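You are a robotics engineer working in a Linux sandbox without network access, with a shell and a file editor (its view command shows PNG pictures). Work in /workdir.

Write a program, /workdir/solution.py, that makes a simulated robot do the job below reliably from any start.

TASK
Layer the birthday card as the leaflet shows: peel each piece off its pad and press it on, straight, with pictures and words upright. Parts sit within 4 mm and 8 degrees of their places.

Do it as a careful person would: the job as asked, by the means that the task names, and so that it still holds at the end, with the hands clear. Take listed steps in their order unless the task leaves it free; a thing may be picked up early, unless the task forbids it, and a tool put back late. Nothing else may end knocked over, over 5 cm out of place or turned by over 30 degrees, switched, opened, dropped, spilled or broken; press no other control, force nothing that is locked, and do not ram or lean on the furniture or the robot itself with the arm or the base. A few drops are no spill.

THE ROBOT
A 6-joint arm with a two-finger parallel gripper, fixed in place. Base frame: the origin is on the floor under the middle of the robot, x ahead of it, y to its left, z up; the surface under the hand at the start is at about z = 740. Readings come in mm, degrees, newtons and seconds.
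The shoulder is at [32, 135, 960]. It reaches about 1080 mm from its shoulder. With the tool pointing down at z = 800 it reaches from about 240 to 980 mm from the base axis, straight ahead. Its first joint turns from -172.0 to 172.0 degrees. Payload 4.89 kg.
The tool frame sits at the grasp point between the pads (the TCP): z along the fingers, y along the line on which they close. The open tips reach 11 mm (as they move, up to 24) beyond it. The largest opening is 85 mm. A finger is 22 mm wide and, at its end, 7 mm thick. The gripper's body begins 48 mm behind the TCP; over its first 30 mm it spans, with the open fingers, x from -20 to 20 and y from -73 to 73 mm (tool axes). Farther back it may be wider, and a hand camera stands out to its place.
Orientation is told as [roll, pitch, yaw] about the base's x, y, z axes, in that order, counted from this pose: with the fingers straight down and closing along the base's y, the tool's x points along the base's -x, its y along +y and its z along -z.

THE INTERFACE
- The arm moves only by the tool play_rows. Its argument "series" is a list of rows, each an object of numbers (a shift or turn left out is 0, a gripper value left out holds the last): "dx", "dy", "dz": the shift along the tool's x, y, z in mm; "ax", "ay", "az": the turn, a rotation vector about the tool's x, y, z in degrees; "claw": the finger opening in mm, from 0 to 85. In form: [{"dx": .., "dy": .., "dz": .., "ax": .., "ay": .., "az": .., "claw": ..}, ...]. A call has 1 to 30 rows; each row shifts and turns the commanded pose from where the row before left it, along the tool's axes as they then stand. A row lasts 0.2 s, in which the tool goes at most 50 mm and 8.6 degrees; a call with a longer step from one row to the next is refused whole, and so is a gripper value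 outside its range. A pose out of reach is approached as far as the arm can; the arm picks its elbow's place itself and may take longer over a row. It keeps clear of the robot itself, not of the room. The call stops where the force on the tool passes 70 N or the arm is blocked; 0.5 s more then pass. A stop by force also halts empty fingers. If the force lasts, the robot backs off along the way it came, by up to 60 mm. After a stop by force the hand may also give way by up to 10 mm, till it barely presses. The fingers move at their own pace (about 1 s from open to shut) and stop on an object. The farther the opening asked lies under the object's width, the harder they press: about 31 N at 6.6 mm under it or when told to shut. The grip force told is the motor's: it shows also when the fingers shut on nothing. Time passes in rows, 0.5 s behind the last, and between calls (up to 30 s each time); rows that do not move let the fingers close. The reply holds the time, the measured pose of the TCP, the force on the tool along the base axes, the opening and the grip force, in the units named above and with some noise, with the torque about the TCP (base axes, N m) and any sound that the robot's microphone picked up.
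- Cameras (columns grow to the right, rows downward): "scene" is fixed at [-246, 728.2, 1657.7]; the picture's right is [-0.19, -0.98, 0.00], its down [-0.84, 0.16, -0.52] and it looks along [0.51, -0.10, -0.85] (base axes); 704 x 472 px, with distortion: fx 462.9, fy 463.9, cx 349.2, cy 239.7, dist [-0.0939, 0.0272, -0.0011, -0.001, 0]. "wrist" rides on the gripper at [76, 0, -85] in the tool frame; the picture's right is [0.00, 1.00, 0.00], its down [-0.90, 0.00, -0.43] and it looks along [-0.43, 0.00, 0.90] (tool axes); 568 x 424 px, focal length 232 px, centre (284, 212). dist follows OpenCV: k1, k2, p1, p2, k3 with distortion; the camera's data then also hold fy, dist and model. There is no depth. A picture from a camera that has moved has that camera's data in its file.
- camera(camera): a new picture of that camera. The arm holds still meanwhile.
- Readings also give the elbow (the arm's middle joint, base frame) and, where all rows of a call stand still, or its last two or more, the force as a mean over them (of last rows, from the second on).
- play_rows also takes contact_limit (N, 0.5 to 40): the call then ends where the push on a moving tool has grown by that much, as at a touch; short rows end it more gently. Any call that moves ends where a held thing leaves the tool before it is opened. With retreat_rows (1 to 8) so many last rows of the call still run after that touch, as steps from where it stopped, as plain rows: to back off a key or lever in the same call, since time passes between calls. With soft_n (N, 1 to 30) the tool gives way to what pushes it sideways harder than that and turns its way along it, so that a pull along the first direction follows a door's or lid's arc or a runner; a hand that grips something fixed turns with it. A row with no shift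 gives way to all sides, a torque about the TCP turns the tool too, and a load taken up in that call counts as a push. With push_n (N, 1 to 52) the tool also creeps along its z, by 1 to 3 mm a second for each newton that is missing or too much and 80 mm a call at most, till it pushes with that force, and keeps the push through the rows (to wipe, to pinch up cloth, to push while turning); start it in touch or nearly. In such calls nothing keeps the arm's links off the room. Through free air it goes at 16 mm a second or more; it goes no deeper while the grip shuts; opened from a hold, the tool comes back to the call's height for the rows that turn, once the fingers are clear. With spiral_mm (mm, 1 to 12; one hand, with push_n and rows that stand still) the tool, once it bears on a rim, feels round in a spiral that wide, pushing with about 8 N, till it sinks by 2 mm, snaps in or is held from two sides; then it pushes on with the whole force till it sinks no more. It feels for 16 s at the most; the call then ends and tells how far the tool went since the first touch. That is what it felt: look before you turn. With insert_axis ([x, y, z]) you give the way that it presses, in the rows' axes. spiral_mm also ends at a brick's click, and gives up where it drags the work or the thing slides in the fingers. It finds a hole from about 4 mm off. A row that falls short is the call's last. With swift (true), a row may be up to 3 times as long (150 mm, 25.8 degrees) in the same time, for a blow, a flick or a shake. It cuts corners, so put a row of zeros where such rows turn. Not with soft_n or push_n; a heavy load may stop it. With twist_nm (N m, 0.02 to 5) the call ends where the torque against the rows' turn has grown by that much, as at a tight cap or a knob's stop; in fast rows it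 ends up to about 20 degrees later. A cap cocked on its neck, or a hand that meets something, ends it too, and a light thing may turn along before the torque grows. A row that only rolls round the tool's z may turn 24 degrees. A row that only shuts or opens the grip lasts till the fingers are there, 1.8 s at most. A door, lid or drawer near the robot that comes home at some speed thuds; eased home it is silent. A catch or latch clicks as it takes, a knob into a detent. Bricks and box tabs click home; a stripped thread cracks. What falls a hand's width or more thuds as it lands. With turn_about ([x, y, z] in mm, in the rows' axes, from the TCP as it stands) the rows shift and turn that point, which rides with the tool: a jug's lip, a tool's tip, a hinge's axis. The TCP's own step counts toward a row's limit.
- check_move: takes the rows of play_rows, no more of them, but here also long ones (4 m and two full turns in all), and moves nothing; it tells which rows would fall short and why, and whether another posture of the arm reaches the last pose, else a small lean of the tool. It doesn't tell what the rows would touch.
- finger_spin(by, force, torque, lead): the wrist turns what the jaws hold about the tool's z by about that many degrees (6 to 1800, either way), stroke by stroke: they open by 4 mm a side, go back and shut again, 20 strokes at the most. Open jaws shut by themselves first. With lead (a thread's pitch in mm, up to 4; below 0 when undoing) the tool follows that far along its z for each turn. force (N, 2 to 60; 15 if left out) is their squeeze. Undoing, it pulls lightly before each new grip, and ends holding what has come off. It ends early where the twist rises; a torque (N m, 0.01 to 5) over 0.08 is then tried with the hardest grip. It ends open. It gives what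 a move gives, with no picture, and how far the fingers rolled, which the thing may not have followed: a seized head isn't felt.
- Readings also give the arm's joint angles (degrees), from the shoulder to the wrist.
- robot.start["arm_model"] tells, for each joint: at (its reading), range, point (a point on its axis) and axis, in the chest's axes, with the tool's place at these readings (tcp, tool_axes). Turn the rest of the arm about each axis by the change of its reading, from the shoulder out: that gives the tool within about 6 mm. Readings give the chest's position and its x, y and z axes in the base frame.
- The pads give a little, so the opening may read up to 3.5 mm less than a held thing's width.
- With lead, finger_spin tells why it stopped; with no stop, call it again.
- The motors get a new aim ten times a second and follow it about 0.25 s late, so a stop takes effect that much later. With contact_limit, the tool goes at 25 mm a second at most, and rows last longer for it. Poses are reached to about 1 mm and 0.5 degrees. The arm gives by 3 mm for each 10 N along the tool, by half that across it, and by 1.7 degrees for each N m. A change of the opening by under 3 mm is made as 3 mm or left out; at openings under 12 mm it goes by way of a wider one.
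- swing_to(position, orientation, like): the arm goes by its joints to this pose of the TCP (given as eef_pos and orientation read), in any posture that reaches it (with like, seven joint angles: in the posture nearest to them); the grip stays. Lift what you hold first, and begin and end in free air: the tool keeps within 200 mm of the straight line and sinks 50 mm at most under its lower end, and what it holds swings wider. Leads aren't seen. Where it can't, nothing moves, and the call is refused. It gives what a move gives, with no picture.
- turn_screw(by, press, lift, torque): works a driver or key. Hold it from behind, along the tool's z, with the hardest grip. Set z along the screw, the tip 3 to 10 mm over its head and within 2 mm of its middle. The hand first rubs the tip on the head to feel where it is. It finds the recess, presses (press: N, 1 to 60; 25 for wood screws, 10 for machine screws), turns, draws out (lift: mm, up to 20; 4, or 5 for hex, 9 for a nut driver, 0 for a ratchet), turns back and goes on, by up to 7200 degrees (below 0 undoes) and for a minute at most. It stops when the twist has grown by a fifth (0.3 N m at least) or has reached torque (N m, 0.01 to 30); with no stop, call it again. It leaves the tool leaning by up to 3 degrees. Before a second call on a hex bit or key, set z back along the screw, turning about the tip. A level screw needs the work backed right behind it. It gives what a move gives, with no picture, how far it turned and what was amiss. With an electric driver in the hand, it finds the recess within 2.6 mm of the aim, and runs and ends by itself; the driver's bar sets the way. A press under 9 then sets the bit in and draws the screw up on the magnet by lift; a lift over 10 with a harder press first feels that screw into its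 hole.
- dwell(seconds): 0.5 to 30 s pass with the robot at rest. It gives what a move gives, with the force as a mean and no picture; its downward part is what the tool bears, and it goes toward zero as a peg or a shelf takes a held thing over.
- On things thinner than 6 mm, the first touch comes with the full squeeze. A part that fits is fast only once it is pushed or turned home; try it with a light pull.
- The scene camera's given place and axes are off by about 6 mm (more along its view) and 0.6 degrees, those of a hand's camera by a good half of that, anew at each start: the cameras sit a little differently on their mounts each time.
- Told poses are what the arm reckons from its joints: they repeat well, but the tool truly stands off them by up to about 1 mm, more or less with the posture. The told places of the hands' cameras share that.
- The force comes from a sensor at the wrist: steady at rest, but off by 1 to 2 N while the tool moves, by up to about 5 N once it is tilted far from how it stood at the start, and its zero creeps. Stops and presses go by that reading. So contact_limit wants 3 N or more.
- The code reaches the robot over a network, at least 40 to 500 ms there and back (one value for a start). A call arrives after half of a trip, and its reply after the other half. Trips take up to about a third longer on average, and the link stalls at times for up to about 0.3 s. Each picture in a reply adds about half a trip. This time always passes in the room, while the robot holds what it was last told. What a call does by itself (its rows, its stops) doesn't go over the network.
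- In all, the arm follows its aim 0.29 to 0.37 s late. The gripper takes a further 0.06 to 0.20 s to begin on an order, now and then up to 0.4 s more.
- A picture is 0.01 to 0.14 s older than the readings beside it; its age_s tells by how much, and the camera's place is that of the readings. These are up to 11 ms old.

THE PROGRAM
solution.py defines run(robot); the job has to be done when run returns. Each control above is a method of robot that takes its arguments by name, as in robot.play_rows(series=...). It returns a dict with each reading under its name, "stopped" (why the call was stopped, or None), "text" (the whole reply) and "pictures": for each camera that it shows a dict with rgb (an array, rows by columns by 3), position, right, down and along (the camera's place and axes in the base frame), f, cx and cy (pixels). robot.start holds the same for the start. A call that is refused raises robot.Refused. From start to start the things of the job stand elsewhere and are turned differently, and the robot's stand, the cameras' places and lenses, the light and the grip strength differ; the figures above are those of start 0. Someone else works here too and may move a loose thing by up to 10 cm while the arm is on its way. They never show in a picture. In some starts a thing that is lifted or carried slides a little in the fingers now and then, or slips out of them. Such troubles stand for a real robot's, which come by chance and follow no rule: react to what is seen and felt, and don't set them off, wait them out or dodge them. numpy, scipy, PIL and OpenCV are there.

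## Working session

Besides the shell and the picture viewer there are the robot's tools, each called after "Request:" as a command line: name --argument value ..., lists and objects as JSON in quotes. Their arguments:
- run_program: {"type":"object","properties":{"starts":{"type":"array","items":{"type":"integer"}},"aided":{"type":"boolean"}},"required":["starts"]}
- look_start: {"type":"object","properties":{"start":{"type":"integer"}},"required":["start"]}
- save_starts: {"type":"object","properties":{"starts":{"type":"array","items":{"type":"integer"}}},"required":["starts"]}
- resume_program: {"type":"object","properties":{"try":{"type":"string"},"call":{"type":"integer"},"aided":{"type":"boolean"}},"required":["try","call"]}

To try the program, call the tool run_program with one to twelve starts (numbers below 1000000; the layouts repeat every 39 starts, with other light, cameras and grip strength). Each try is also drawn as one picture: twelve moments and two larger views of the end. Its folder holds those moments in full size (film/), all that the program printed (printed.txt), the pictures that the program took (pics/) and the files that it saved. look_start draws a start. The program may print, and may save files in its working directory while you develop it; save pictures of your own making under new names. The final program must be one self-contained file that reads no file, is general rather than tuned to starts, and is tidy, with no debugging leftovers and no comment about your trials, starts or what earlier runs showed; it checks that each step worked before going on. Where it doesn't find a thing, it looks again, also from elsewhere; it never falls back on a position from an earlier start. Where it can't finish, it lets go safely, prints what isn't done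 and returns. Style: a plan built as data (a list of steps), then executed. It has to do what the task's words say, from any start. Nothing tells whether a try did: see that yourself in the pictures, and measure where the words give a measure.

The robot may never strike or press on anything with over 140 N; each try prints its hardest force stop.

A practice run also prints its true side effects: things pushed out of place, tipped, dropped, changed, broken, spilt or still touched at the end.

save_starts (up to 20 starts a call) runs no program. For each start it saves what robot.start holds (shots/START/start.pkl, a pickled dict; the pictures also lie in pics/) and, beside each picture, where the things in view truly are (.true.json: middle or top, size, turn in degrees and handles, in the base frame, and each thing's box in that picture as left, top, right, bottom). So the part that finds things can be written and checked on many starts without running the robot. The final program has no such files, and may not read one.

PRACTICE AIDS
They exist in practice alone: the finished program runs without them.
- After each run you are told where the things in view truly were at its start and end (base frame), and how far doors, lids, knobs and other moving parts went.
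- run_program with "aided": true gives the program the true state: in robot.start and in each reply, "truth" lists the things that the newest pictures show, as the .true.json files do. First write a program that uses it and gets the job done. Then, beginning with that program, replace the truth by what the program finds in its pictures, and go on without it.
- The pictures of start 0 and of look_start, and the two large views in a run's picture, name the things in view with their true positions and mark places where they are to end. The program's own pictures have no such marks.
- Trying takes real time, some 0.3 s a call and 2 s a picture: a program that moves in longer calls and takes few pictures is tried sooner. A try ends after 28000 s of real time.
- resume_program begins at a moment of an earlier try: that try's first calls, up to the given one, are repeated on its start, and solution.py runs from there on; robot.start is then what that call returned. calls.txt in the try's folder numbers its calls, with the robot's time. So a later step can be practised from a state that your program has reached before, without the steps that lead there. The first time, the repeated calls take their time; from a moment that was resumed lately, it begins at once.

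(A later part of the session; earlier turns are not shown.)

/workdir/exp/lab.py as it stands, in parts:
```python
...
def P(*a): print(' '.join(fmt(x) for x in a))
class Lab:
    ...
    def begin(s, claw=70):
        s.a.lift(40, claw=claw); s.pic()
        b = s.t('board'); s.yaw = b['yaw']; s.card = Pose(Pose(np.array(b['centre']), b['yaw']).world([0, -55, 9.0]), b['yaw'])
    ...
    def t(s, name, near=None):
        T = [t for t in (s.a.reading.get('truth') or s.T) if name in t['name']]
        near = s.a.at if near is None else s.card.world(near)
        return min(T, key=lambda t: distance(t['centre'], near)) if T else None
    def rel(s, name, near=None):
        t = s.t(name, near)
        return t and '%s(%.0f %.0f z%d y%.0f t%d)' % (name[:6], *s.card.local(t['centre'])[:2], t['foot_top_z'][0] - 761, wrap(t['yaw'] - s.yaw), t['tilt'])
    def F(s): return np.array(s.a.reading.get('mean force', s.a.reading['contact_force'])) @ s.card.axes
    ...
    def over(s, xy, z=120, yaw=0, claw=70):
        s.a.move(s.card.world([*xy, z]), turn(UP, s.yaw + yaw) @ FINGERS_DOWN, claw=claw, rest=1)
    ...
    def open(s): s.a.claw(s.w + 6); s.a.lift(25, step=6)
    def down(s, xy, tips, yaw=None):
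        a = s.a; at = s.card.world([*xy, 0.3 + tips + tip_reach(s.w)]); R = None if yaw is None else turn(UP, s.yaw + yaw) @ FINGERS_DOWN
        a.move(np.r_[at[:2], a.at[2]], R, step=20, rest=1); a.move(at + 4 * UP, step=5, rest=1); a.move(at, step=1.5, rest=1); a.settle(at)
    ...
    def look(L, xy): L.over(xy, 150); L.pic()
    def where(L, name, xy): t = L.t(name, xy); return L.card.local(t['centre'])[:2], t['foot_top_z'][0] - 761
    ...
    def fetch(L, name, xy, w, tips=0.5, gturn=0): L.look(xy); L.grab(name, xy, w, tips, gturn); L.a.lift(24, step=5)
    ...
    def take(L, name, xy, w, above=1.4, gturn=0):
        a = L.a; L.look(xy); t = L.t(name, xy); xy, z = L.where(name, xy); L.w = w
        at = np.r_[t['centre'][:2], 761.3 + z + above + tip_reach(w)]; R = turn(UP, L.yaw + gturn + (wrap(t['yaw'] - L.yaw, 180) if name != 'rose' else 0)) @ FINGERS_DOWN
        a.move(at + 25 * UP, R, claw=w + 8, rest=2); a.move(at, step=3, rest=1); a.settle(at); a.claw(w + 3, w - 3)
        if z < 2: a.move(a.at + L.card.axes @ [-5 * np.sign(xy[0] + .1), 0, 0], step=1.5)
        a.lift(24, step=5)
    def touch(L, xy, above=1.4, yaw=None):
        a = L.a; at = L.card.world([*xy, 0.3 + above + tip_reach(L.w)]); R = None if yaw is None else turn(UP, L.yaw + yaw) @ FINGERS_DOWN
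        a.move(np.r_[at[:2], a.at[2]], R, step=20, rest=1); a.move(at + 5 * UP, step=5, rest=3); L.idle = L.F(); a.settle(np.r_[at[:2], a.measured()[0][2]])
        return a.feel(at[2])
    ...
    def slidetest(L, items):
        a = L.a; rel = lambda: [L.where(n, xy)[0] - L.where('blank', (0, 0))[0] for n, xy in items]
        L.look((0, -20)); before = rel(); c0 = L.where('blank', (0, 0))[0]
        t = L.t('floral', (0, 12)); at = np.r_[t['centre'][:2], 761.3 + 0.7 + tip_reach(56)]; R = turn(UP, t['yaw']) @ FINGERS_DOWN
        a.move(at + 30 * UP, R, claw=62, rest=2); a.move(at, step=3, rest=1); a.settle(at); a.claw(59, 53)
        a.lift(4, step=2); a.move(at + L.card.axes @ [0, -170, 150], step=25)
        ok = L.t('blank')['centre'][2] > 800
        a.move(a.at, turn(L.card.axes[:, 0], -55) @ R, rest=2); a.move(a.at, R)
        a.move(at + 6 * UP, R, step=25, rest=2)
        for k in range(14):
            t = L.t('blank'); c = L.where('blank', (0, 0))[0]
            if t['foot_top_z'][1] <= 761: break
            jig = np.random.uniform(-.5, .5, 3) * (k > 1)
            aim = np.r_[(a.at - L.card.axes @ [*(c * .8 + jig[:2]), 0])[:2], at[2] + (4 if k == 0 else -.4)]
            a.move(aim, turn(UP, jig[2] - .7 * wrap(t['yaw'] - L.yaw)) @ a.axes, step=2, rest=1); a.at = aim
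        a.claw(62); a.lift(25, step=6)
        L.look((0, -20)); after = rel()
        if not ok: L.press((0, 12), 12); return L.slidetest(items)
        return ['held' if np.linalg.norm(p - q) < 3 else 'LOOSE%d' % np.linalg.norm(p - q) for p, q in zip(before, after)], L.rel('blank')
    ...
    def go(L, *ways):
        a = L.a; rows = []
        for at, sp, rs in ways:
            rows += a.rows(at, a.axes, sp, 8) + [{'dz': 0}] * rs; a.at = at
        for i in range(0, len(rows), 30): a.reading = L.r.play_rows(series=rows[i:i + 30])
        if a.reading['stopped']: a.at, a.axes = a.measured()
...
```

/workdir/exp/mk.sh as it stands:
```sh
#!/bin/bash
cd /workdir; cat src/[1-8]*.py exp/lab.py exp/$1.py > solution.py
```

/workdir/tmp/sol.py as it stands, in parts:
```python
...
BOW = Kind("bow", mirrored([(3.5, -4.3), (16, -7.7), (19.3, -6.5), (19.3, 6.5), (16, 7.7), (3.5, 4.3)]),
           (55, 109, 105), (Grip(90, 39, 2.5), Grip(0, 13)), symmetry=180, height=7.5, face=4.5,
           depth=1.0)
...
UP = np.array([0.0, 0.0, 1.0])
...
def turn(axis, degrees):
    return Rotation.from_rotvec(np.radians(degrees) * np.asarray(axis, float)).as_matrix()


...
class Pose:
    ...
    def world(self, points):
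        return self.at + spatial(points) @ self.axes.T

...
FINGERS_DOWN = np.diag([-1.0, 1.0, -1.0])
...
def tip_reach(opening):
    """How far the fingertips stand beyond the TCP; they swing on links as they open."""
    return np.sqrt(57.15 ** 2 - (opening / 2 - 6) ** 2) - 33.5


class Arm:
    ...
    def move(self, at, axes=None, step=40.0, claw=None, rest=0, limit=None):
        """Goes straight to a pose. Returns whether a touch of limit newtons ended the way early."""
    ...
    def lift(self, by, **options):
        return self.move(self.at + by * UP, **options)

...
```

```bash
cd /workdir
cat > exp/e17.py <<'E'
def run(robot):
    L = Lab(robot); a = L.a; L.begin()
    L.take('bow', (315, -15), 39, gturn=90); L.touch((0, 10)); L.open()
    L.look((0, 0)); L.over((0, 0), 50, claw=5); xy = (0, 10); R0 = turn(UP, L.yaw) @ FINGERS_DOWN
    def follows():
        c = L.where('blank', (0, 0))[0][0]; p = L.where('bow', xy)[0]; way = -np.sign(c if abs(c) > .3 else p[0] + .01)
        W = lambda x, z: L.card.world([x, p[1], z + .5 + tip_reach(5)]); x = p[0] - way * (19.5 + 11 + 2.5)
        a.move(W(x, 22), R0, claw=5, rest=4)
        L.go((W(x, 1.3), 5, 1), (W(x + way * 7, 1.3), .45, 2)); c2 = L.where('blank', (0, 0))[0][0]
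        L.go((W(x, 1.3), 3, 0), (W(x, 22), 8, 1))
        return '%s%.1f/%.1f' % ('+' if way > 0 else '-', abs(c2 - c), way * (L.where('bow', xy)[0][0] - p[0]))
    def top(force, yaw, claw, off):
        p = L.where('bow', xy)[0]; W = lambda z: L.card.world([*(p + off), z + .5 + tip_reach(claw)])
        a.move(W(22), turn(UP, L.yaw + yaw) @ FINGERS_DOWN, claw=claw, rest=3); f0 = L.F()
        L.go((W(10.5), 6, 0), (W(7.5 - force * .46), 1.0, 6)); f = L.F() - f0; t = L.t('bow')['tilt']
        L.go((W(9.5), 1.9, 0), (W(22), 6, 1))
        return '%.0fN,t%d,' % (f[2], t)
    V = dict(two=(6, 0, 5, (0, 0)), across=(6, 90, 5, (0, 0)), one=(6, 0, 30, (0, -18.5)), wings=(8, 90, 18, (0, 0))); out = {k: [] for k in V}
    for i in range(10):
        for k, v in V.items():
            s = top(*v)
            if L.where('bow', xy)[1] > 2: P('cling', k, out); return
            out[k].append(s + follows())
    for k in V: P(k, out[k])
    P(L.rel('bow'))
E
exp/mk.sh e17
```

```text
(no output)
```

Request:
resume_program --try "024_start14" --call 23 --aided true

```text
start 14: the program ran to its end; ended at 831 s after 260 calls; force stops 0; side effects: none; picture: runs/054_start14/film.png
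truly, at the start (base frame, mm): floral mat middle [145.0, 788.0, 766.0], turned -45.0 degrees; dandelion tile middle [216.0, 859.0, 766.0], turned -45.0 degrees; floral mat middle [87.0, 846.0, 766.0], turned -45.0 degrees; dandelion tile middle [158.0, 917.0, 766.0], turned -45.0 degrees; floral mat middle [29.0, 904.0, 766.0], turned -45.0 degrees; dandelion tile middle [100.0, 975.0, 766.0], turned -45.0 degrees; mug topper middle [519.0, 555.0, 766.0], turned -45.0 degrees; purple butterfly topper middle [463.0, 612.0, 766.0], turned -45.0 degrees; yellow butterfly topper middle [576.0, 499.0, 766.0], turned -45.0 degrees; champagne foil strip middle [329.0, 831.0, 766.0], turned -45.0 degrees; sentiment strip middle [435.0, 725.0, 766.0], turned -45.0 degrees; paper rose middle [392.0, 541.0, 769.0], turned -45.0 degrees; paper rose middle [435.0, 499.0, 769.0], turned -45.0 degrees; resin bow middle [491.0, 442.0, 768.0], turned -45.0 degrees; penciled card blank middle [279.0, 675.0, 760.0], turned -45.0 degrees; card making board middle [318.0, 714.0, 752.0], turned -45.0 degrees
truly, at the end (base frame, mm): floral mat middle [145.0, 789.0, 766.0], turned -45.0 degrees; dandelion tile middle [216.0, 859.0, 766.0], turned -45.0 degrees; floral mat middle [87.0, 847.0, 766.0], turned -45.0 degrees; dandelion tile middle [158.0, 917.0, 766.0], turned -45.0 degrees; floral mat middle [29.0, 904.0, 766.0], turned -45.0 degrees; dandelion tile middle [100.0, 975.0, 766.0], turned -45.0 degrees; champagne foil strip middle [329.0, 831.0, 766.0], turned -45.0 degrees; sentiment strip middle [435.0, 725.0, 766.0], turned -45.0 degrees; paper rose middle [435.0, 499.0, 769.0], turned -45.0 degrees; resin bow middle [281.0, 689.0, 765.0], turned -45.0 degrees;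 penciled card blank middle [280.0, 675.0, 760.0], turned -45.0 degrees; card making board middle [318.0, 714.0, 752.0], turned -45.0 degrees; birthday card leaflet middle [499.0, 927.0, 873.0], turned -44.0 degrees
two [7N,t0,-1.4/3.5 6N,t0,-1.4/3.5 7N,t0,-1.4/2.8 6N,t0,+0.0/3.5 7N,t0,-1.4/3.5 6N,t0,-1.4/4.9 6N,t0,-1.4/3.5 7N,t0,-0.0/2.8 7N,t0,+1.4/3.5 6N,t0,-1.4/3.5]
across [7N,t0,+0.7/4.9 7N,t0,-1.4/4.2 6N,t0,+1.4/4.2 6N,t0,-0.0/4.2 7N,t0,+1.4/4.9 4N,t0,+1.4/2.8 6N,t0,+0.0/4.9 6N,t0,+0.7/4.2 6N,t0,-1.4/3.5 6N,t0,+0.0/4.2]
one [6N,t0,-0.0/4.2 6N,t0,+1.4/4.2 7N,t0,-1.4/4.2 6N,t0,-1.4/3.5 6N,t0,-1.4/2.8 6N,t0,-1.4/4.2 6N,t0,+1.4/2.8 7N,t0,+0.7/2.8 6N,t0,+1.4/4.2 6N,t0,-1.4/3.5]
wings [7N,t0,-0.0/4.2 6N,t0,-0.0/4.2 7N,t0,+0.0/3.5 7N,t0,+1.4/4.2 7N,t0,+1.4/2.8 7N,t0,+1.4/4.2 7N,t0,-0.0/3.5 7N,t0,-1.4/4.2 7N,t0,-0.0/3.5 7N,t0,+1.4/3.5]
bow(-8 11 z0 y0 t0)
```

```bash
cd /workdir && cat > exp/e18.py <<'E'
def run(robot):
    L = Lab(robot); a = L.a; L.begin(); xy = (0, -46)
    L.take('bow', (315, -15), 39, gturn=90); L.touch(xy); L.open(); R0 = turn(UP, L.yaw) @ FINGERS_DOWN
    def unbond():
        c = L.where('blank', (0, 0))[0][0]; p = L.where('bow', xy)[0]; way = -np.sign(p[0] + .01)
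        W = lambda x, z: L.card.world([x, p[1], z + .5 + tip_reach(5)]); x = p[0] - way * (19.5 + 11 + 2.5)
        a.move(W(x, 22), R0, claw=5, rest=4); L.go((W(x, 1.3), 5, 1), (W(x + way * 8, 1.3), 1, 0), (W(x, 1.3), 3, 0), (W(x, 22), 8, 1))
    for force in [6] * 12 + [0]:
        L.look(xy); unbond()
        if force: L.top('bow', xy, 7.5, force)
        if L.where('bow', xy)[1] > 2: P('cling'); return
        res, c = L.slidetest([('bow', xy)]); P(force, res, c)
        if L.t('blank')['tilt'] > 0: return
        if res != ['held'] and force:
            L.take('bow', xy, 39, gturn=90); L.touch(xy); L.open()
E
exp/mk.sh e18
```

```text
(no output)
```

Request:
resume_program --try "024_start14" --call 104 --aided true

```text
start 14: the program crashed; ended at 358 s after 93 calls; force stops 0; side effects: none; picture: runs/055_start14/film.png
truly, at the start (base frame, mm): floral mat middle [145.0, 788.0, 766.0], turned -45.0 degrees; dandelion tile middle [216.0, 859.0, 766.0], turned -45.0 degrees; floral mat middle [87.0, 846.0, 766.0], turned -45.0 degrees; dandelion tile middle [158.0, 917.0, 766.0], turned -45.0 degrees; floral mat middle [29.0, 904.0, 766.0], turned -45.0 degrees; dandelion tile middle [100.0, 975.0, 766.0], turned -45.0 degrees; mug topper middle [519.0, 555.0, 766.0], turned -45.0 degrees; purple butterfly topper middle [463.0, 612.0, 766.0], turned -45.0 degrees; yellow butterfly topper middle [576.0, 499.0, 766.0], turned -45.0 degrees; champagne foil strip middle [329.0, 831.0, 766.0], turned -45.0 degrees; sentiment strip middle [435.0, 725.0, 766.0], turned -45.0 degrees; paper rose middle [392.0, 541.0, 769.0], turned -45.0 degrees; paper rose middle [435.0, 499.0, 769.0], turned -45.0 degrees; resin bow middle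 [491.0, 442.0, 768.0], turned -45.0 degrees; penciled card blank middle [279.0, 675.0, 760.0], turned -45.0 degrees; card making board middle [318.0, 714.0, 752.0], turned -45.0 degrees
truly, at the end (base frame, mm): floral mat middle [290.0, 608.0, 764.0], turned -44.0 degrees; dandelion tile middle [216.0, 859.0, 766.0], turned -45.0 degrees; floral mat middle [251.0, 647.0, 764.0], turned -43.0 degrees; dandelion tile middle [158.0, 917.0, 766.0], turned -45.0 degrees; floral mat middle [211.0, 685.0, 764.0], turned -44.0 degrees; dandelion tile middle [100.0, 975.0, 766.0], turned -45.0 degrees; mug topper middle [519.0, 555.0, 766.0], turned -45.0 degrees; purple butterfly topper middle [463.0, 612.0, 766.0], turned -45.0 degrees; yellow butterfly topper middle [576.0, 499.0, 766.0], turned -45.0 degrees; champagne foil strip middle [329.0, 831.0, 766.0], turned -45.0 degrees; sentiment strip middle [435.0, 725.0, 766.0], turned -45.0 degrees; paper rose middle [392.0, 541.0, 769.0], turned -45.0 degrees; paper rose middle [435.0, 499.0, 769.0], turned -45.0 degrees; resin bow middle [210.0, 604.0, 767.0], turned -45.0 degrees; card making board middle [318.0, 714.0, 752.0], turned -45.0 degrees; birthday card leaflet middle [499.0, 927.0, 873.0], turned -44.0 degrees
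6 [held] blank(-1 1 z-2 y0 t0)
Traceback (most recent call last):
  File "solution.py", line 1308, in run
    res, c = L.slidetest([('bow', xy)]); P(force, res, c)
             ~~~~~~~~~~~^^^^^^^^^^^^^^^
  File "solution.py", line 1245, in slidetest
    if not ok: L.press((0, 12), 12); return L.slidetest(items)
                                            ~~~~~~~~~~~^^^^^^^
  File "solution.py", line 1238, in slidetest
    t = L.t('blank'); c = L.where('blank', (0, 0))[0]
                          ~~~~~~~^^^^^^^^^^^^^^^^^
  File "solution.py", line 1181, in where
    def where(L, name, xy): t = L.t(name, xy); return L.card.local(t['centre'])[:2], t['foot_top_z'][0] - 761
                                                                   ~^^^^^^^^^^
TypeError: 'NoneType' object is not subscriptable
```

```bash
cd /workdir && python3 - <<'E'
s=open('exp/lab.py').read()
old="""        a.lift(4, step=2); a.move(at + L.card.axes @ [0, -170, 150], step=25)
"""
new="""        a.lift(-1.5, step=1, rest=3); a.lift(5.5, step=1.5, rest=2)
        for k in range(5):
            if L.t('blank')['foot_top_z'][1] > 762: break
            a.move(at - 2 * UP, step=1.5, rest=3); a.lift(6, step=1.5, rest=2)
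        else: raise SystemExit('handle does not stick')
        a.move(at + L.card.axes @ [0, -170, 150], step=20)
"""
assert old in s
open('exp/lab.py','w').write(s.replace(old,new))
E
exp/mk.sh e18
```

```text
(no output)
```

Request:
resume_program --try "024_start14" --call 104 --aided true

```text
start 14: the program crashed; ended at 567 s after 205 calls; force stops 0; side effects: none; picture: runs/056_start14/film.png
truly, at the start (base frame, mm): floral mat middle [145.0, 788.0, 766.0], turned -45.0 degrees; dandelion tile middle [216.0, 859.0, 766.0], turned -45.0 degrees; floral mat middle [87.0, 846.0, 766.0], turned -45.0 degrees; dandelion tile middle [158.0, 917.0, 766.0], turned -45.0 degrees; floral mat middle [29.0, 904.0, 766.0], turned -45.0 degrees; dandelion tile middle [100.0, 975.0, 766.0], turned -45.0 degrees; mug topper middle [519.0, 555.0, 766.0], turned -45.0 degrees; purple butterfly topper middle [463.0, 612.0, 766.0], turned -45.0 degrees; yellow butterfly topper middle [576.0, 499.0, 766.0], turned -45.0 degrees; champagne foil strip middle [329.0, 831.0, 766.0], turned -45.0 degrees; sentiment strip middle [435.0, 725.0, 766.0], turned -45.0 degrees; paper rose middle [392.0, 541.0, 769.0], turned -45.0 degrees; paper rose middle [435.0, 499.0, 769.0], turned -45.0 degrees; resin bow middle [491.0, 442.0, 768.0], turned -45.0 degrees; penciled card blank middle [279.0, 675.0, 760.0], turned -45.0 degrees; card making board middle [318.0, 714.0, 752.0], turned -45.0 degrees
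truly, at the end (base frame, mm): floral mat middle [202.0, 521.0, 744.0], turned -46.0 degrees; dandelion tile middle [216.0, 859.0, 766.0], turned -45.0 degrees; floral mat middle [290.0, 682.0, 761.0], turned -46.0 degrees; dandelion tile middle [158.0, 917.0, 766.0], turned -45.0 degrees; floral mat middle [125.0, 600.0, 744.0], turned -46.0 degrees; dandelion tile middle [100.0, 975.0, 766.0], turned -45.0 degrees; champagne foil strip middle [329.0, 831.0, 766.0], turned -45.0 degrees; sentiment strip middle [435.0, 725.0, 766.0], turned -45.0 degrees; resin bow middle [122.0, 518.0, 746.0], turned -46.0 degrees; card making board middle [318.0, 714.0, 752.0], turned -45.0 degrees; penciled card blank middle [155.0, 552.0, 741.0], turned -46.0 degrees; birthday card leaflet middle [499.0, 927.0, 873.0], turned -44.0 degrees
6 [held] blank(0 -0 z-2 y0 t0)
6 [held] blank(0 -0 z-2 y0 t0)
6 [held] blank(1 1 z-2 y0 t0)
6 [held] blank(0 -0 z-2 y0 t0)
6 [held] blank(0 -0 z-2 y0 t0)
6 [held] blank(-1 -175 z-21 y-1 t0)
handle does not stick
```

```bash
cd /workdir && sed -i 's/for force in \[6\] \* 12 + \[0\]:/for force in [0, 0] + [6] * 14:/' exp/e18.py && python3 - <<'E'
s=open('exp/lab.py').read()
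s=s.replace("a.move(at + L.card.axes @ [0, -170, 150], step=20)","a.move(at + L.card.axes @ [0, -60, 130], step=8)").replace("a.move(at + 6 * UP, R, step=25, rest=2)","a.move(at + 6 * UP, R, step=10, rest=2)")
open('exp/lab.py','w').write(s)
E
exp/mk.sh e18
```

```text
(no output)
```

Request:
resume_program --try "024_start14" --call 104 --aided true

```text
start 14: the program crashed; ended at 268 s after 41 calls; force stops 0; side effects: none; picture: runs/057_start14/film.png
truly, at the start (base frame, mm): floral mat middle [145.0, 788.0, 766.0], turned -45.0 degrees; dandelion tile middle [216.0, 859.0, 766.0], turned -45.0 degrees; floral mat middle [87.0, 846.0, 766.0], turned -45.0 degrees; dandelion tile middle [158.0, 917.0, 766.0], turned -45.0 degrees; floral mat middle [29.0, 904.0, 766.0], turned -45.0 degrees; dandelion tile middle [100.0, 975.0, 766.0], turned -45.0 degrees; mug topper middle [519.0, 555.0, 766.0], turned -45.0 degrees; purple butterfly topper middle [463.0, 612.0, 766.0], turned -45.0 degrees; yellow butterfly topper middle [576.0, 499.0, 766.0], turned -45.0 degrees; champagne foil strip middle [329.0, 831.0, 766.0], turned -45.0 degrees; sentiment strip middle [435.0, 725.0, 766.0], turned -45.0 degrees; paper rose middle [392.0, 541.0, 769.0], turned -45.0 degrees; paper rose middle [435.0, 499.0, 769.0], turned -45.0 degrees; resin bow middle [491.0, 442.0, 768.0], turned -45.0 degrees; penciled card blank middle [279.0, 675.0, 760.0], turned -45.0 degrees; card making board middle [318.0, 714.0, 752.0], turned -45.0 degrees
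truly, at the end (base frame, mm): floral mat middle [247.0, 565.0, 761.0], turned -43.0 degrees; dandelion tile middle [216.0, 859.0, 766.0], turned -45.0 degrees; floral mat middle [251.0, 645.0, 768.0], turned -50.0 degrees; dandelion tile middle [158.0, 917.0, 766.0], turned -45.0 degrees; floral mat middle [167.0, 640.0, 760.0], turned -43.0 degrees; dandelion tile middle [100.0, 975.0, 766.0], turned -45.0 degrees; mug topper middle [519.0, 555.0, 766.0], turned -45.0 degrees; purple butterfly topper middle [463.0, 612.0, 766.0], turned -45.0 degrees; yellow butterfly topper middle [576.0, 499.0, 766.0], turned -45.0 degrees; champagne foil strip middle [329.0, 831.0, 766.0], turned -45.0 degrees; sentiment strip middle [435.0, 725.0, 766.0], turned -45.0 degrees; paper rose middle [392.0, 541.0, 769.0], turned -45.0 degrees; paper rose middle [435.0, 499.0, 769.0], turned -45.0 degrees; resin bow middle [153.0, 542.0, 745.0], turned -48.0 degrees; birthday card leaflet middle [499.0, 927.0, 873.0], turned -44.0 degrees; card making board middle [318.0, 714.0, 752.0], turned -45.0 degrees
Traceback (most recent call last):
  File "solution.py", line 1313, in run
    res, c = L.slidetest([('bow', xy)]); P(force, res, c)
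             ~~~~~~~~~~~^^^^^^^^^^^^^^^
  File "solution.py", line 1243, in slidetest
    t = L.t('blank'); c = L.where('blank', (0, 0))[0]
                          ~~~~~~~^^^^^^^^^^^^^^^^^
  File "solution.py", line 1181, in where
    def where(L, name, xy): t = L.t(name, xy); return L.card.local(t['centre'])[:2], t['foot_top_z'][0] - 761
                                                                   ~^^^^^^^^^^
TypeError: 'NoneType' object is not subscriptable
```

```bash
cd /workdir && cat > exp/e19.py <<'E'
def run(robot):
    L = Lab(robot); a = L.a; L.begin(); xy = (0, 0); R0 = turn(UP, L.yaw) @ FINGERS_DOWN
    L.fetch('foil', (-75, 145), 26); L.down(xy, 0.7, 0); L.open()
    L.take('bow', (315, -15), 39, gturn=90); L.touch(xy, 5.4); L.open(); L.look(xy); L.over(xy, 50, claw=5)
    def push(name, half, z, way, far):
        p = L.where(name, xy)[0]; c = L.where('foil', xy)[0][0]
        W = lambda x, z: L.card.world([x, p[1], z + .5 + tip_reach(5)]); x = p[0] - way * (half + 11 + 2.5)
        L.go((W(x, 22), 20, 1), (W(x, z + 1.6), 5, 1), (W(x + way * (2.5 + far), z + 1.6), .8, 0), (W(x, z + 1.6), 3, 0), (W(x, 22), 8, 1))
        return way * (L.where('foil', xy)[0][0] - c)
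    out = {0: [], 6: []}
    for force in [6, 6, 6, 6, 0] * 5:
        L.top('foil', xy, 11.5, 6) if False else None
        p = L.where('foil', xy)[0] + [42, 0]; W = lambda z: L.card.world([*p, z + .5 + tip_reach(5)])
        L.go((W(22), 20, 1), (W(7), 6, 0), (W(1.3), 1, 4), (W(6), 2, 0), (W(22), 6, 1))
        push('bow', 19.5, 4, -np.sign(L.where('bow', xy)[0][0] - L.where('foil', xy)[0][0] + .01), 6)
        if force: L.top('bow', xy, 11.5, force)
        if L.where('bow', xy)[1] > 6 or L.where('foil', xy)[1] > 2: P('cling'); break
        way = -np.sign(L.where('foil', xy)[0][0] + .01); push('foil', 58, 0, way, 7)
        out[force].append('%.0f' % push('bow', 19.5, 4, -way, 6))
    P(out[6], out[0], L.rel('bow'), L.rel('foil'))
E
exp/mk.sh e19
```

```text
(no output)
```

Request:
resume_program --try "024_start14" --call 23 --aided true

```text
start 14: the program ran to its end; ended at 214 s after 65 calls; force stops 0; side effects: bc foil is still touched; picture: runs/058_start14/film.png
truly, at the start (base frame, mm): floral mat middle [145.0, 788.0, 766.0], turned -45.0 degrees; dandelion tile middle [216.0, 859.0, 766.0], turned -45.0 degrees; floral mat middle [87.0, 846.0, 766.0], turned -45.0 degrees; dandelion tile middle [158.0, 917.0, 766.0], turned -45.0 degrees; floral mat middle [29.0, 904.0, 766.0], turned -45.0 degrees; dandelion tile middle [100.0, 975.0, 766.0], turned -45.0 degrees; mug topper middle [519.0, 555.0, 766.0], turned -45.0 degrees; purple butterfly topper middle [463.0, 612.0, 766.0], turned -45.0 degrees; yellow butterfly topper middle [576.0, 499.0, 766.0], turned -45.0 degrees; champagne foil strip middle [329.0, 831.0, 766.0], turned -45.0 degrees; sentiment strip middle [435.0, 725.0, 766.0], turned -45.0 degrees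; paper rose middle [392.0, 541.0, 769.0], turned -45.0 degrees; paper rose middle [435.0, 499.0, 769.0], turned -45.0 degrees; resin bow middle [491.0, 442.0, 768.0], turned -45.0 degrees; penciled card blank middle [279.0, 675.0, 760.0], turned -45.0 degrees; card making board middle [318.0, 714.0, 752.0], turned -45.0 degrees
truly, at the end (base frame, mm): floral mat middle [145.0, 788.0, 766.0], turned -45.0 degrees; dandelion tile middle [216.0, 859.0, 766.0], turned -45.0 degrees; floral mat middle [87.0, 846.0, 766.0], turned -45.0 degrees; dandelion tile middle [158.0, 917.0, 766.0], turned -45.0 degrees; floral mat middle [29.0, 904.0, 766.0], turned -45.0 degrees; dandelion tile middle [100.0, 975.0, 766.0], turned -45.0 degrees; purple butterfly topper middle [463.0, 612.0, 766.0], turned -45.0 degrees; champagne foil strip middle [257.0, 697.0, 778.0], turned -45.0 degrees; sentiment strip middle [435.0, 725.0, 766.0], turned -45.0 degrees; paper rose middle [392.0, 541.0, 769.0], turned -45.0 degrees; resin bow middle [263.0, 690.0, 784.0], turned -45.0 degrees; penciled card blank middle [280.0, 675.0, 760.0], turned -45.0 degrees; card making board middle [318.0, 714.0, 752.0], turned -45.0 degrees; birthday card leaflet middle [499.0, 927.0, 873.0], turned -44.0 degrees
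cling
[6 0 4] [] bow(-22 -1 z17 y0 t15) foil(-31 -0 z12 y0 t15)
```

```bash
cd /workdir && grep camera runs/056_start14/calls.txt | tail -4; tail -1 runs/056_start14/calls.txt; cat > exp/e20.py <<'E'
def run(robot):
    L = Lab(robot); a = L.a; L.begin(); xy = (0, -220); R0 = turn(UP, L.yaw) @ FINGERS_DOWN
    L.look(xy); L.over(xy, 50, claw=5); Z = -19
    def push(way, speed=.8, far=5):
        p = L.where('bow', xy)[0]; rel = lambda: (np.subtract(L.t('bow')['centre'], L.t('blank')['centre']) @ turn(UP, L.t('blank')['yaw']))[0]; r0 = rel(); c = L.where('blank', xy)[0][0]
        W = lambda x, z: L.card.world([x, p[1], Z + z + .5 + tip_reach(5)]); x = p[0] - way * (19.5 + 11 + 2.5)
        if speed > 5: L.go((W(x - way * 25, 22), 20, 1), (W(x - way * 25, 1.6), 5, 1))
        else: L.go((W(x, 22), 20, 1), (W(x, 1.6), 5, 1))
        L.go((W(x + way * (2.5 + far), 1.6), speed, 1), (W(x, 1.6), 3, 0), (W(x, 22), 8, 1))
        return way * (L.where('blank', xy)[0][0] - c)
    for k in range(14):
        L.top('bow', xy, Z + 7.5, 6); out = []
        if L.where('bow', xy)[1] > Z + 2: P('cling'); break
        way = -np.sign(L.where('bow', xy)[0][0] - L.where('blank', xy)[0][0] + .01)
        for i in range(4):
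            out.append(push(way)); way = -way
            if out[-1] < 1: break
        else:
            out += ['flick', push(way, 30, 9), push(-way)]
        P(out, L.rel('bow'), L.rel('blank'))
E
exp/mk.sh e20
```

```text
262 472.1 s camera
284 514.4 s camera
286 515.8 s camera
293 533.3 s camera
309 566.5 s play_rows
```

```bash
cd /workdir; tail -3 solution.py | cut -c1-100
```

```text
        else:
            out += ['flick', push(way, 30, 9), push(-way)]
        P(out, L.rel('bow'), L.rel('blank'))
```

Request:
resume_program --try "056_start14" --call 284 --aided true

```text
start 14: the program ran to its end; ended at 530 s after 8 calls; force stops 0; side effects: none; picture: runs/059_start14/film.png
truly, at the start (base frame, mm): floral mat middle [145.0, 788.0, 766.0], turned -45.0 degrees; dandelion tile middle [216.0, 859.0, 766.0], turned -45.0 degrees; floral mat middle [87.0, 846.0, 766.0], turned -45.0 degrees; dandelion tile middle [158.0, 917.0, 766.0], turned -45.0 degrees; floral mat middle [29.0, 904.0, 766.0], turned -45.0 degrees; dandelion tile middle [100.0, 975.0, 766.0], turned -45.0 degrees; mug topper middle [519.0, 555.0, 766.0], turned -45.0 degrees; purple butterfly topper middle [463.0, 612.0, 766.0], turned -45.0 degrees; yellow butterfly topper middle [576.0, 499.0, 766.0], turned -45.0 degrees; champagne foil strip middle [329.0, 831.0, 766.0], turned -45.0 degrees; sentiment strip middle [435.0, 725.0, 766.0], turned -45.0 degrees; paper rose middle [392.0, 541.0, 769.0], turned -45.0 degrees; paper rose middle [435.0, 499.0, 769.0], turned -45.0 degrees; resin bow middle [491.0, 442.0, 768.0], turned -45.0 degrees; penciled card blank middle [279.0, 675.0, 760.0], turned -45.0 degrees; card making board middle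 [318.0, 714.0, 752.0], turned -45.0 degrees
truly, at the end (base frame, mm): floral mat middle [327.0, 644.0, 764.0], turned -45.0 degrees; dandelion tile middle [216.0, 859.0, 766.0], turned -45.0 degrees; floral mat middle [291.0, 681.0, 764.0], turned -45.0 degrees; dandelion tile middle [158.0, 917.0, 766.0], turned -45.0 degrees; floral mat middle [250.0, 722.0, 763.0], turned -45.0 degrees; dandelion tile middle [100.0, 975.0, 766.0], turned -45.0 degrees; yellow butterfly topper middle [576.0, 499.0, 766.0], turned -45.0 degrees; champagne foil strip middle [329.0, 831.0, 766.0], turned -45.0 degrees; sentiment strip middle [435.0, 725.0, 766.0], turned -45.0 degrees; resin bow middle [248.0, 641.0, 766.0], turned -45.0 degrees; penciled card blank middle [280.0, 674.0, 761.0], turned -45.0 degrees; card making board middle [318.0, 714.0, 752.0], turned -45.0 degrees; birthday card leaflet middle [499.0, 927.0, 873.0], turned -44.0 degrees
cling
```

```bash
cd /workdir && wc -l src/* && cat src/make.sh && cat src/10_head.py src/20_kit.py src/30_geom.py
```

```text
   13 src/10_head.py
   97 src/20_kit.py
   70 src/30_geom.py
  238 src/40_see.py
  143 src/50_arm.py
  509 src/60_job.py
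   64 src/70_plan.py
   36 src/90_dev.py
   23 src/91_test.py
    6 src/make.sh
 1199 total
#!/bin/bash
# make.sh dev -> solution.py with DEV lines and hooks; make.sh final -> clean solution.py; always tmp/sol.py (dev)
cd /workdir
cat src/[1-8]*.py > tmp/sol.py
if [ "$1" = dev ]; then cat src/[1-9]*.py > solution.py; fi
if [ "$1" = final ]; then cat src/[1-8]*.py | grep -v '# DEV$' > solution.py; fi
"""Layers the birthday card: peels each piece off its pad, lays it in its place and presses it on."""
from collections import Counter
from collections.abc import Callable
from copy import copy
from dataclasses import dataclass, replace
from enum import IntEnum
from itertools import product

import cv2
import numpy as np
from scipy.optimize import least_squares, linprog
from scipy.spatial.transform import Rotation
DEBUG = {'log': lambda *a: None, 'seen': lambda *a: None, 'step': lambda *a: None}  # DEV

# The kit. Lengths are in mm; x runs to the card's right and y to its top.

TABLE_Z = 740.0
CARD_SIZE, PLATE_SIZE, BOARD_SIZE = (178.0, 127.0), (226.0, 175.0), (784.0, 314.0)
BOARD_MIDDLE = (0.0, 55.0)
STOP_SPANS = ((200.0, 60.0), (60.0, 149.0))
# Levels, counted from the card's face.
PAD_TOP, PLATE_TOP, BOARD_TOP, TABLE_TOP = 3.0, -2.0, -6.0, -21.0
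PAD_SHARE = 0.6

WHITE, BLACK, TABLE_GREY, BOARD_GREEN = (200, 198, 195), (32, 32, 32), (175, 175, 175), (72, 90, 84)


def box(width, height, x=0.0, y=0.0):
    return np.array([(1, 1), (-1, 1), (-1, -1), (1, -1)]) * [width / 2, height / 2] + [x, y]


def disc(radius, x=0.0, y=0.0):
    angles = np.radians(np.arange(0, 360, 15))
    return radius * np.c_[np.cos(angles), np.sin(angles)] + [x, y]


def mirrored(right_half):
    return np.r_[right_half, np.multiply(right_half, [-1, 1])[::-1]]


@dataclass(frozen=True)
class Grip:
    """Fingers closing along a piece's y, turned by turn; shift moves them along their width."""
    turn: float
    width: float
    shift: float = 0.0


@dataclass(frozen=True, eq=False)
class Kind:
    """How a piece looks from above and how it is handled.

    The outline lies face above the underside. The fingertips go depth below the underside.
    The first of the grips is preferred.
    """
    name: str
    outline: np.ndarray
    colour: tuple
    grips: tuple
    marks: tuple = ()
    symmetry: float = 360.0
    height: float = 4.0
    face: float = 4.0
    depth: float = 2.5

    @property
    def size(self):
        return np.ptp(self.outline, axis=0)

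    @property
    def radius(self):
        return np.linalg.norm(self.outline, axis=1).max()

    def cover(self):
        """Points all over the piece."""
        return np.concatenate([share * rim(self.outline, 80)[0] for share in np.linspace(0, 0.96, 9)])


WINGS = mirrored([(0.5, -6), (2.5, -10.5), (5, -12.7), (8.3, -13), (11.8, -11), (13, -6.4), (12, -1),
                  (15, 4), (16.2, 9.3), (15.3, 12.2), (12.3, 13), (6.8, 10.8), (0.5, 4)])
MUG_OUTLINE = np.array([(-10.6, -18.7), (-2.5, -19.6), (7, -18.5), (10, -13), (17.5, -8), (20.2, -2),
                        (18.7, 4.4), (13.7, 6.6), (10.6, 12), (9.4, 18.5), (-3, 19.6), (-14.4, 17.2),
                        (-20.2, 13.5), (-17.5, 7), (-19, 2), (-14.4, -3.8)])
CUP = np.array([(-12.7, -1), (-10, -17.7), (5.6, -17.5), (6.5, 0.6)])

MAT = Kind("floral mat", box(50, 56), (191, 187, 185), (Grip(0, 56), Grip(90, 50)), symmetry=180)
TILE = Kind("dandelion tile", box(42, 48), (130, 153, 129), (Grip(0, 48), Grip(90, 42)),
            marks=((disc(9, 6.5, 12.5), (137, 139, 102)), (disc(7, -10, 3.7), (137, 139, 102))))
PURPLE = Kind("purple butterfly", WINGS, (131, 109, 144), (Grip(0, 26), Grip(90, 32, 3)))
YELLOW = Kind("yellow butterfly", WINGS, (180, 162, 68), (Grip(0, 26), Grip(90, 32, 3)))
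MUG = Kind("mug", MUG_OUTLINE, (187, 189, 186), (Grip(0, 39), Grip(90, 39)),
           marks=((CUP, (33, 30, 24)), (box(18, 8, 0, 5), (190, 165, 158))), depth=4.6)
FOIL = Kind("foil strip", box(116, 26), (134, 121, 83), (Grip(0, 26),), symmetry=180)
WORDS = Kind("sentiment strip", box(108, 19), (37, 37, 36), (Grip(0, 19),),
             marks=((box(84, 7, 0, 3.8), (76, 72, 56)),))
BOW = Kind("bow", mirrored([(3.5, -4.3), (16, -7.7), (19.3, -6.5), (19.3, 6.5), (16, 7.7), (3.5, 4.3)]),
           (55, 109, 105), (Grip(90, 39, 2.5), Grip(0, 13)), symmetry=180, height=7.5, face=4.5,
           depth=1.0)
ROSE = Kind("rose", disc(9.5), (145, 72, 67), (Grip(0, 19.5), Grip(90, 19.5), Grip(45, 19.5),
                                               Grip(135, 19.5)),
            symmetry=0, height=9.0, face=4.0, depth=1.0)

# The leaflet's steps: the piece, the middle of its place on the card and the level it lies on.
LEAFLET = [
    (MAT, 56, 12, 0), (MAT, 0, 12, 0), (MAT, -56, 12, 0),
    (TILE, 56, 12, 4), (TILE, 0, 12, 4), (TILE, -56, 12, 4),
    (PURPLE, -56, 6, 8), (MUG, 0, 12, 8), (YELLOW, 56, 6, 8),
    (FOIL, 0, -41, 0), (WORDS, 0, -41, 4),
    (BOW, 0, 52, 0), (ROSE, -73, -41, 0), (ROSE, 73, -41, 0),
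]


# Geometry.

UP = np.array([0.0, 0.0, 1.0])


class Trouble(Exception):
    """A step that cannot be carried out."""


def turn(axis, degrees):
    return Rotation.from_rotvec(np.radians(degrees) * np.asarray(axis, float)).as_matrix()


def wrap(angle, period=360.0):
    return (angle + period / 2) % period - period / 2


def spatial(points):
    """Gives flat points a height of zero."""
    points = np.asarray(points, float)
    return points if points.shape[-1] == 3 else np.concatenate([points, 0 * points[..., :1]], -1)


@dataclass(frozen=True)
class Pose:
    """The middle of a thing's face, its turn about the vertical, then its tilt as a rotation vector."""
    at: np.ndarray
    yaw: float = 0.0
    tilt: tuple = (0.0, 0.0, 0.0)

    @property
    def axes(self):
        return turn(self.tilt, 1.0) @ turn(UP, self.yaw)

    def world(self, points):
        return self.at + spatial(points) @ self.axes.T

    def local(self, points):
        return (np.asarray(points) - self.at) @ self.axes


def rim(outline, count):
    """Evenly spaced points on a counter-clockwise outline, and their outward normals."""
    corners = np.asarray(outline, float)
    sides = np.roll(corners, -1, 0) - corners
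    lengths = np.linalg.norm(sides, axis=1)
    ends = np.cumsum(lengths)
    way = (np.arange(count) + 0.5) * ends[-1] / count
    side = np.searchsorted(ends, way)
    along = sides[side] / lengths[side, None]
    points = corners[side] + along * (way - ends[side] + lengths[side])[:, None]
    return points, along[:, ::-1] * [1, -1]


def lattice(half_x, half_y, step):
    """Rows by columns of flat points about the origin."""
    xs, ys = (np.arange(-(half // step), half // step + 1) * step for half in (half_x, half_y))
    return np.stack(np.meshgrid(xs, ys), -1)


def within(points, size):
    """Which points lie over a rectangle of this size about the origin."""
    return (np.abs(points[..., :2]) <= np.divide(size, 2)).all(-1)


def distance(a, b):
    """How far two points lie apart as seen from above."""
    return float(np.linalg.norm(np.subtract(a[:2], b[:2])))
```

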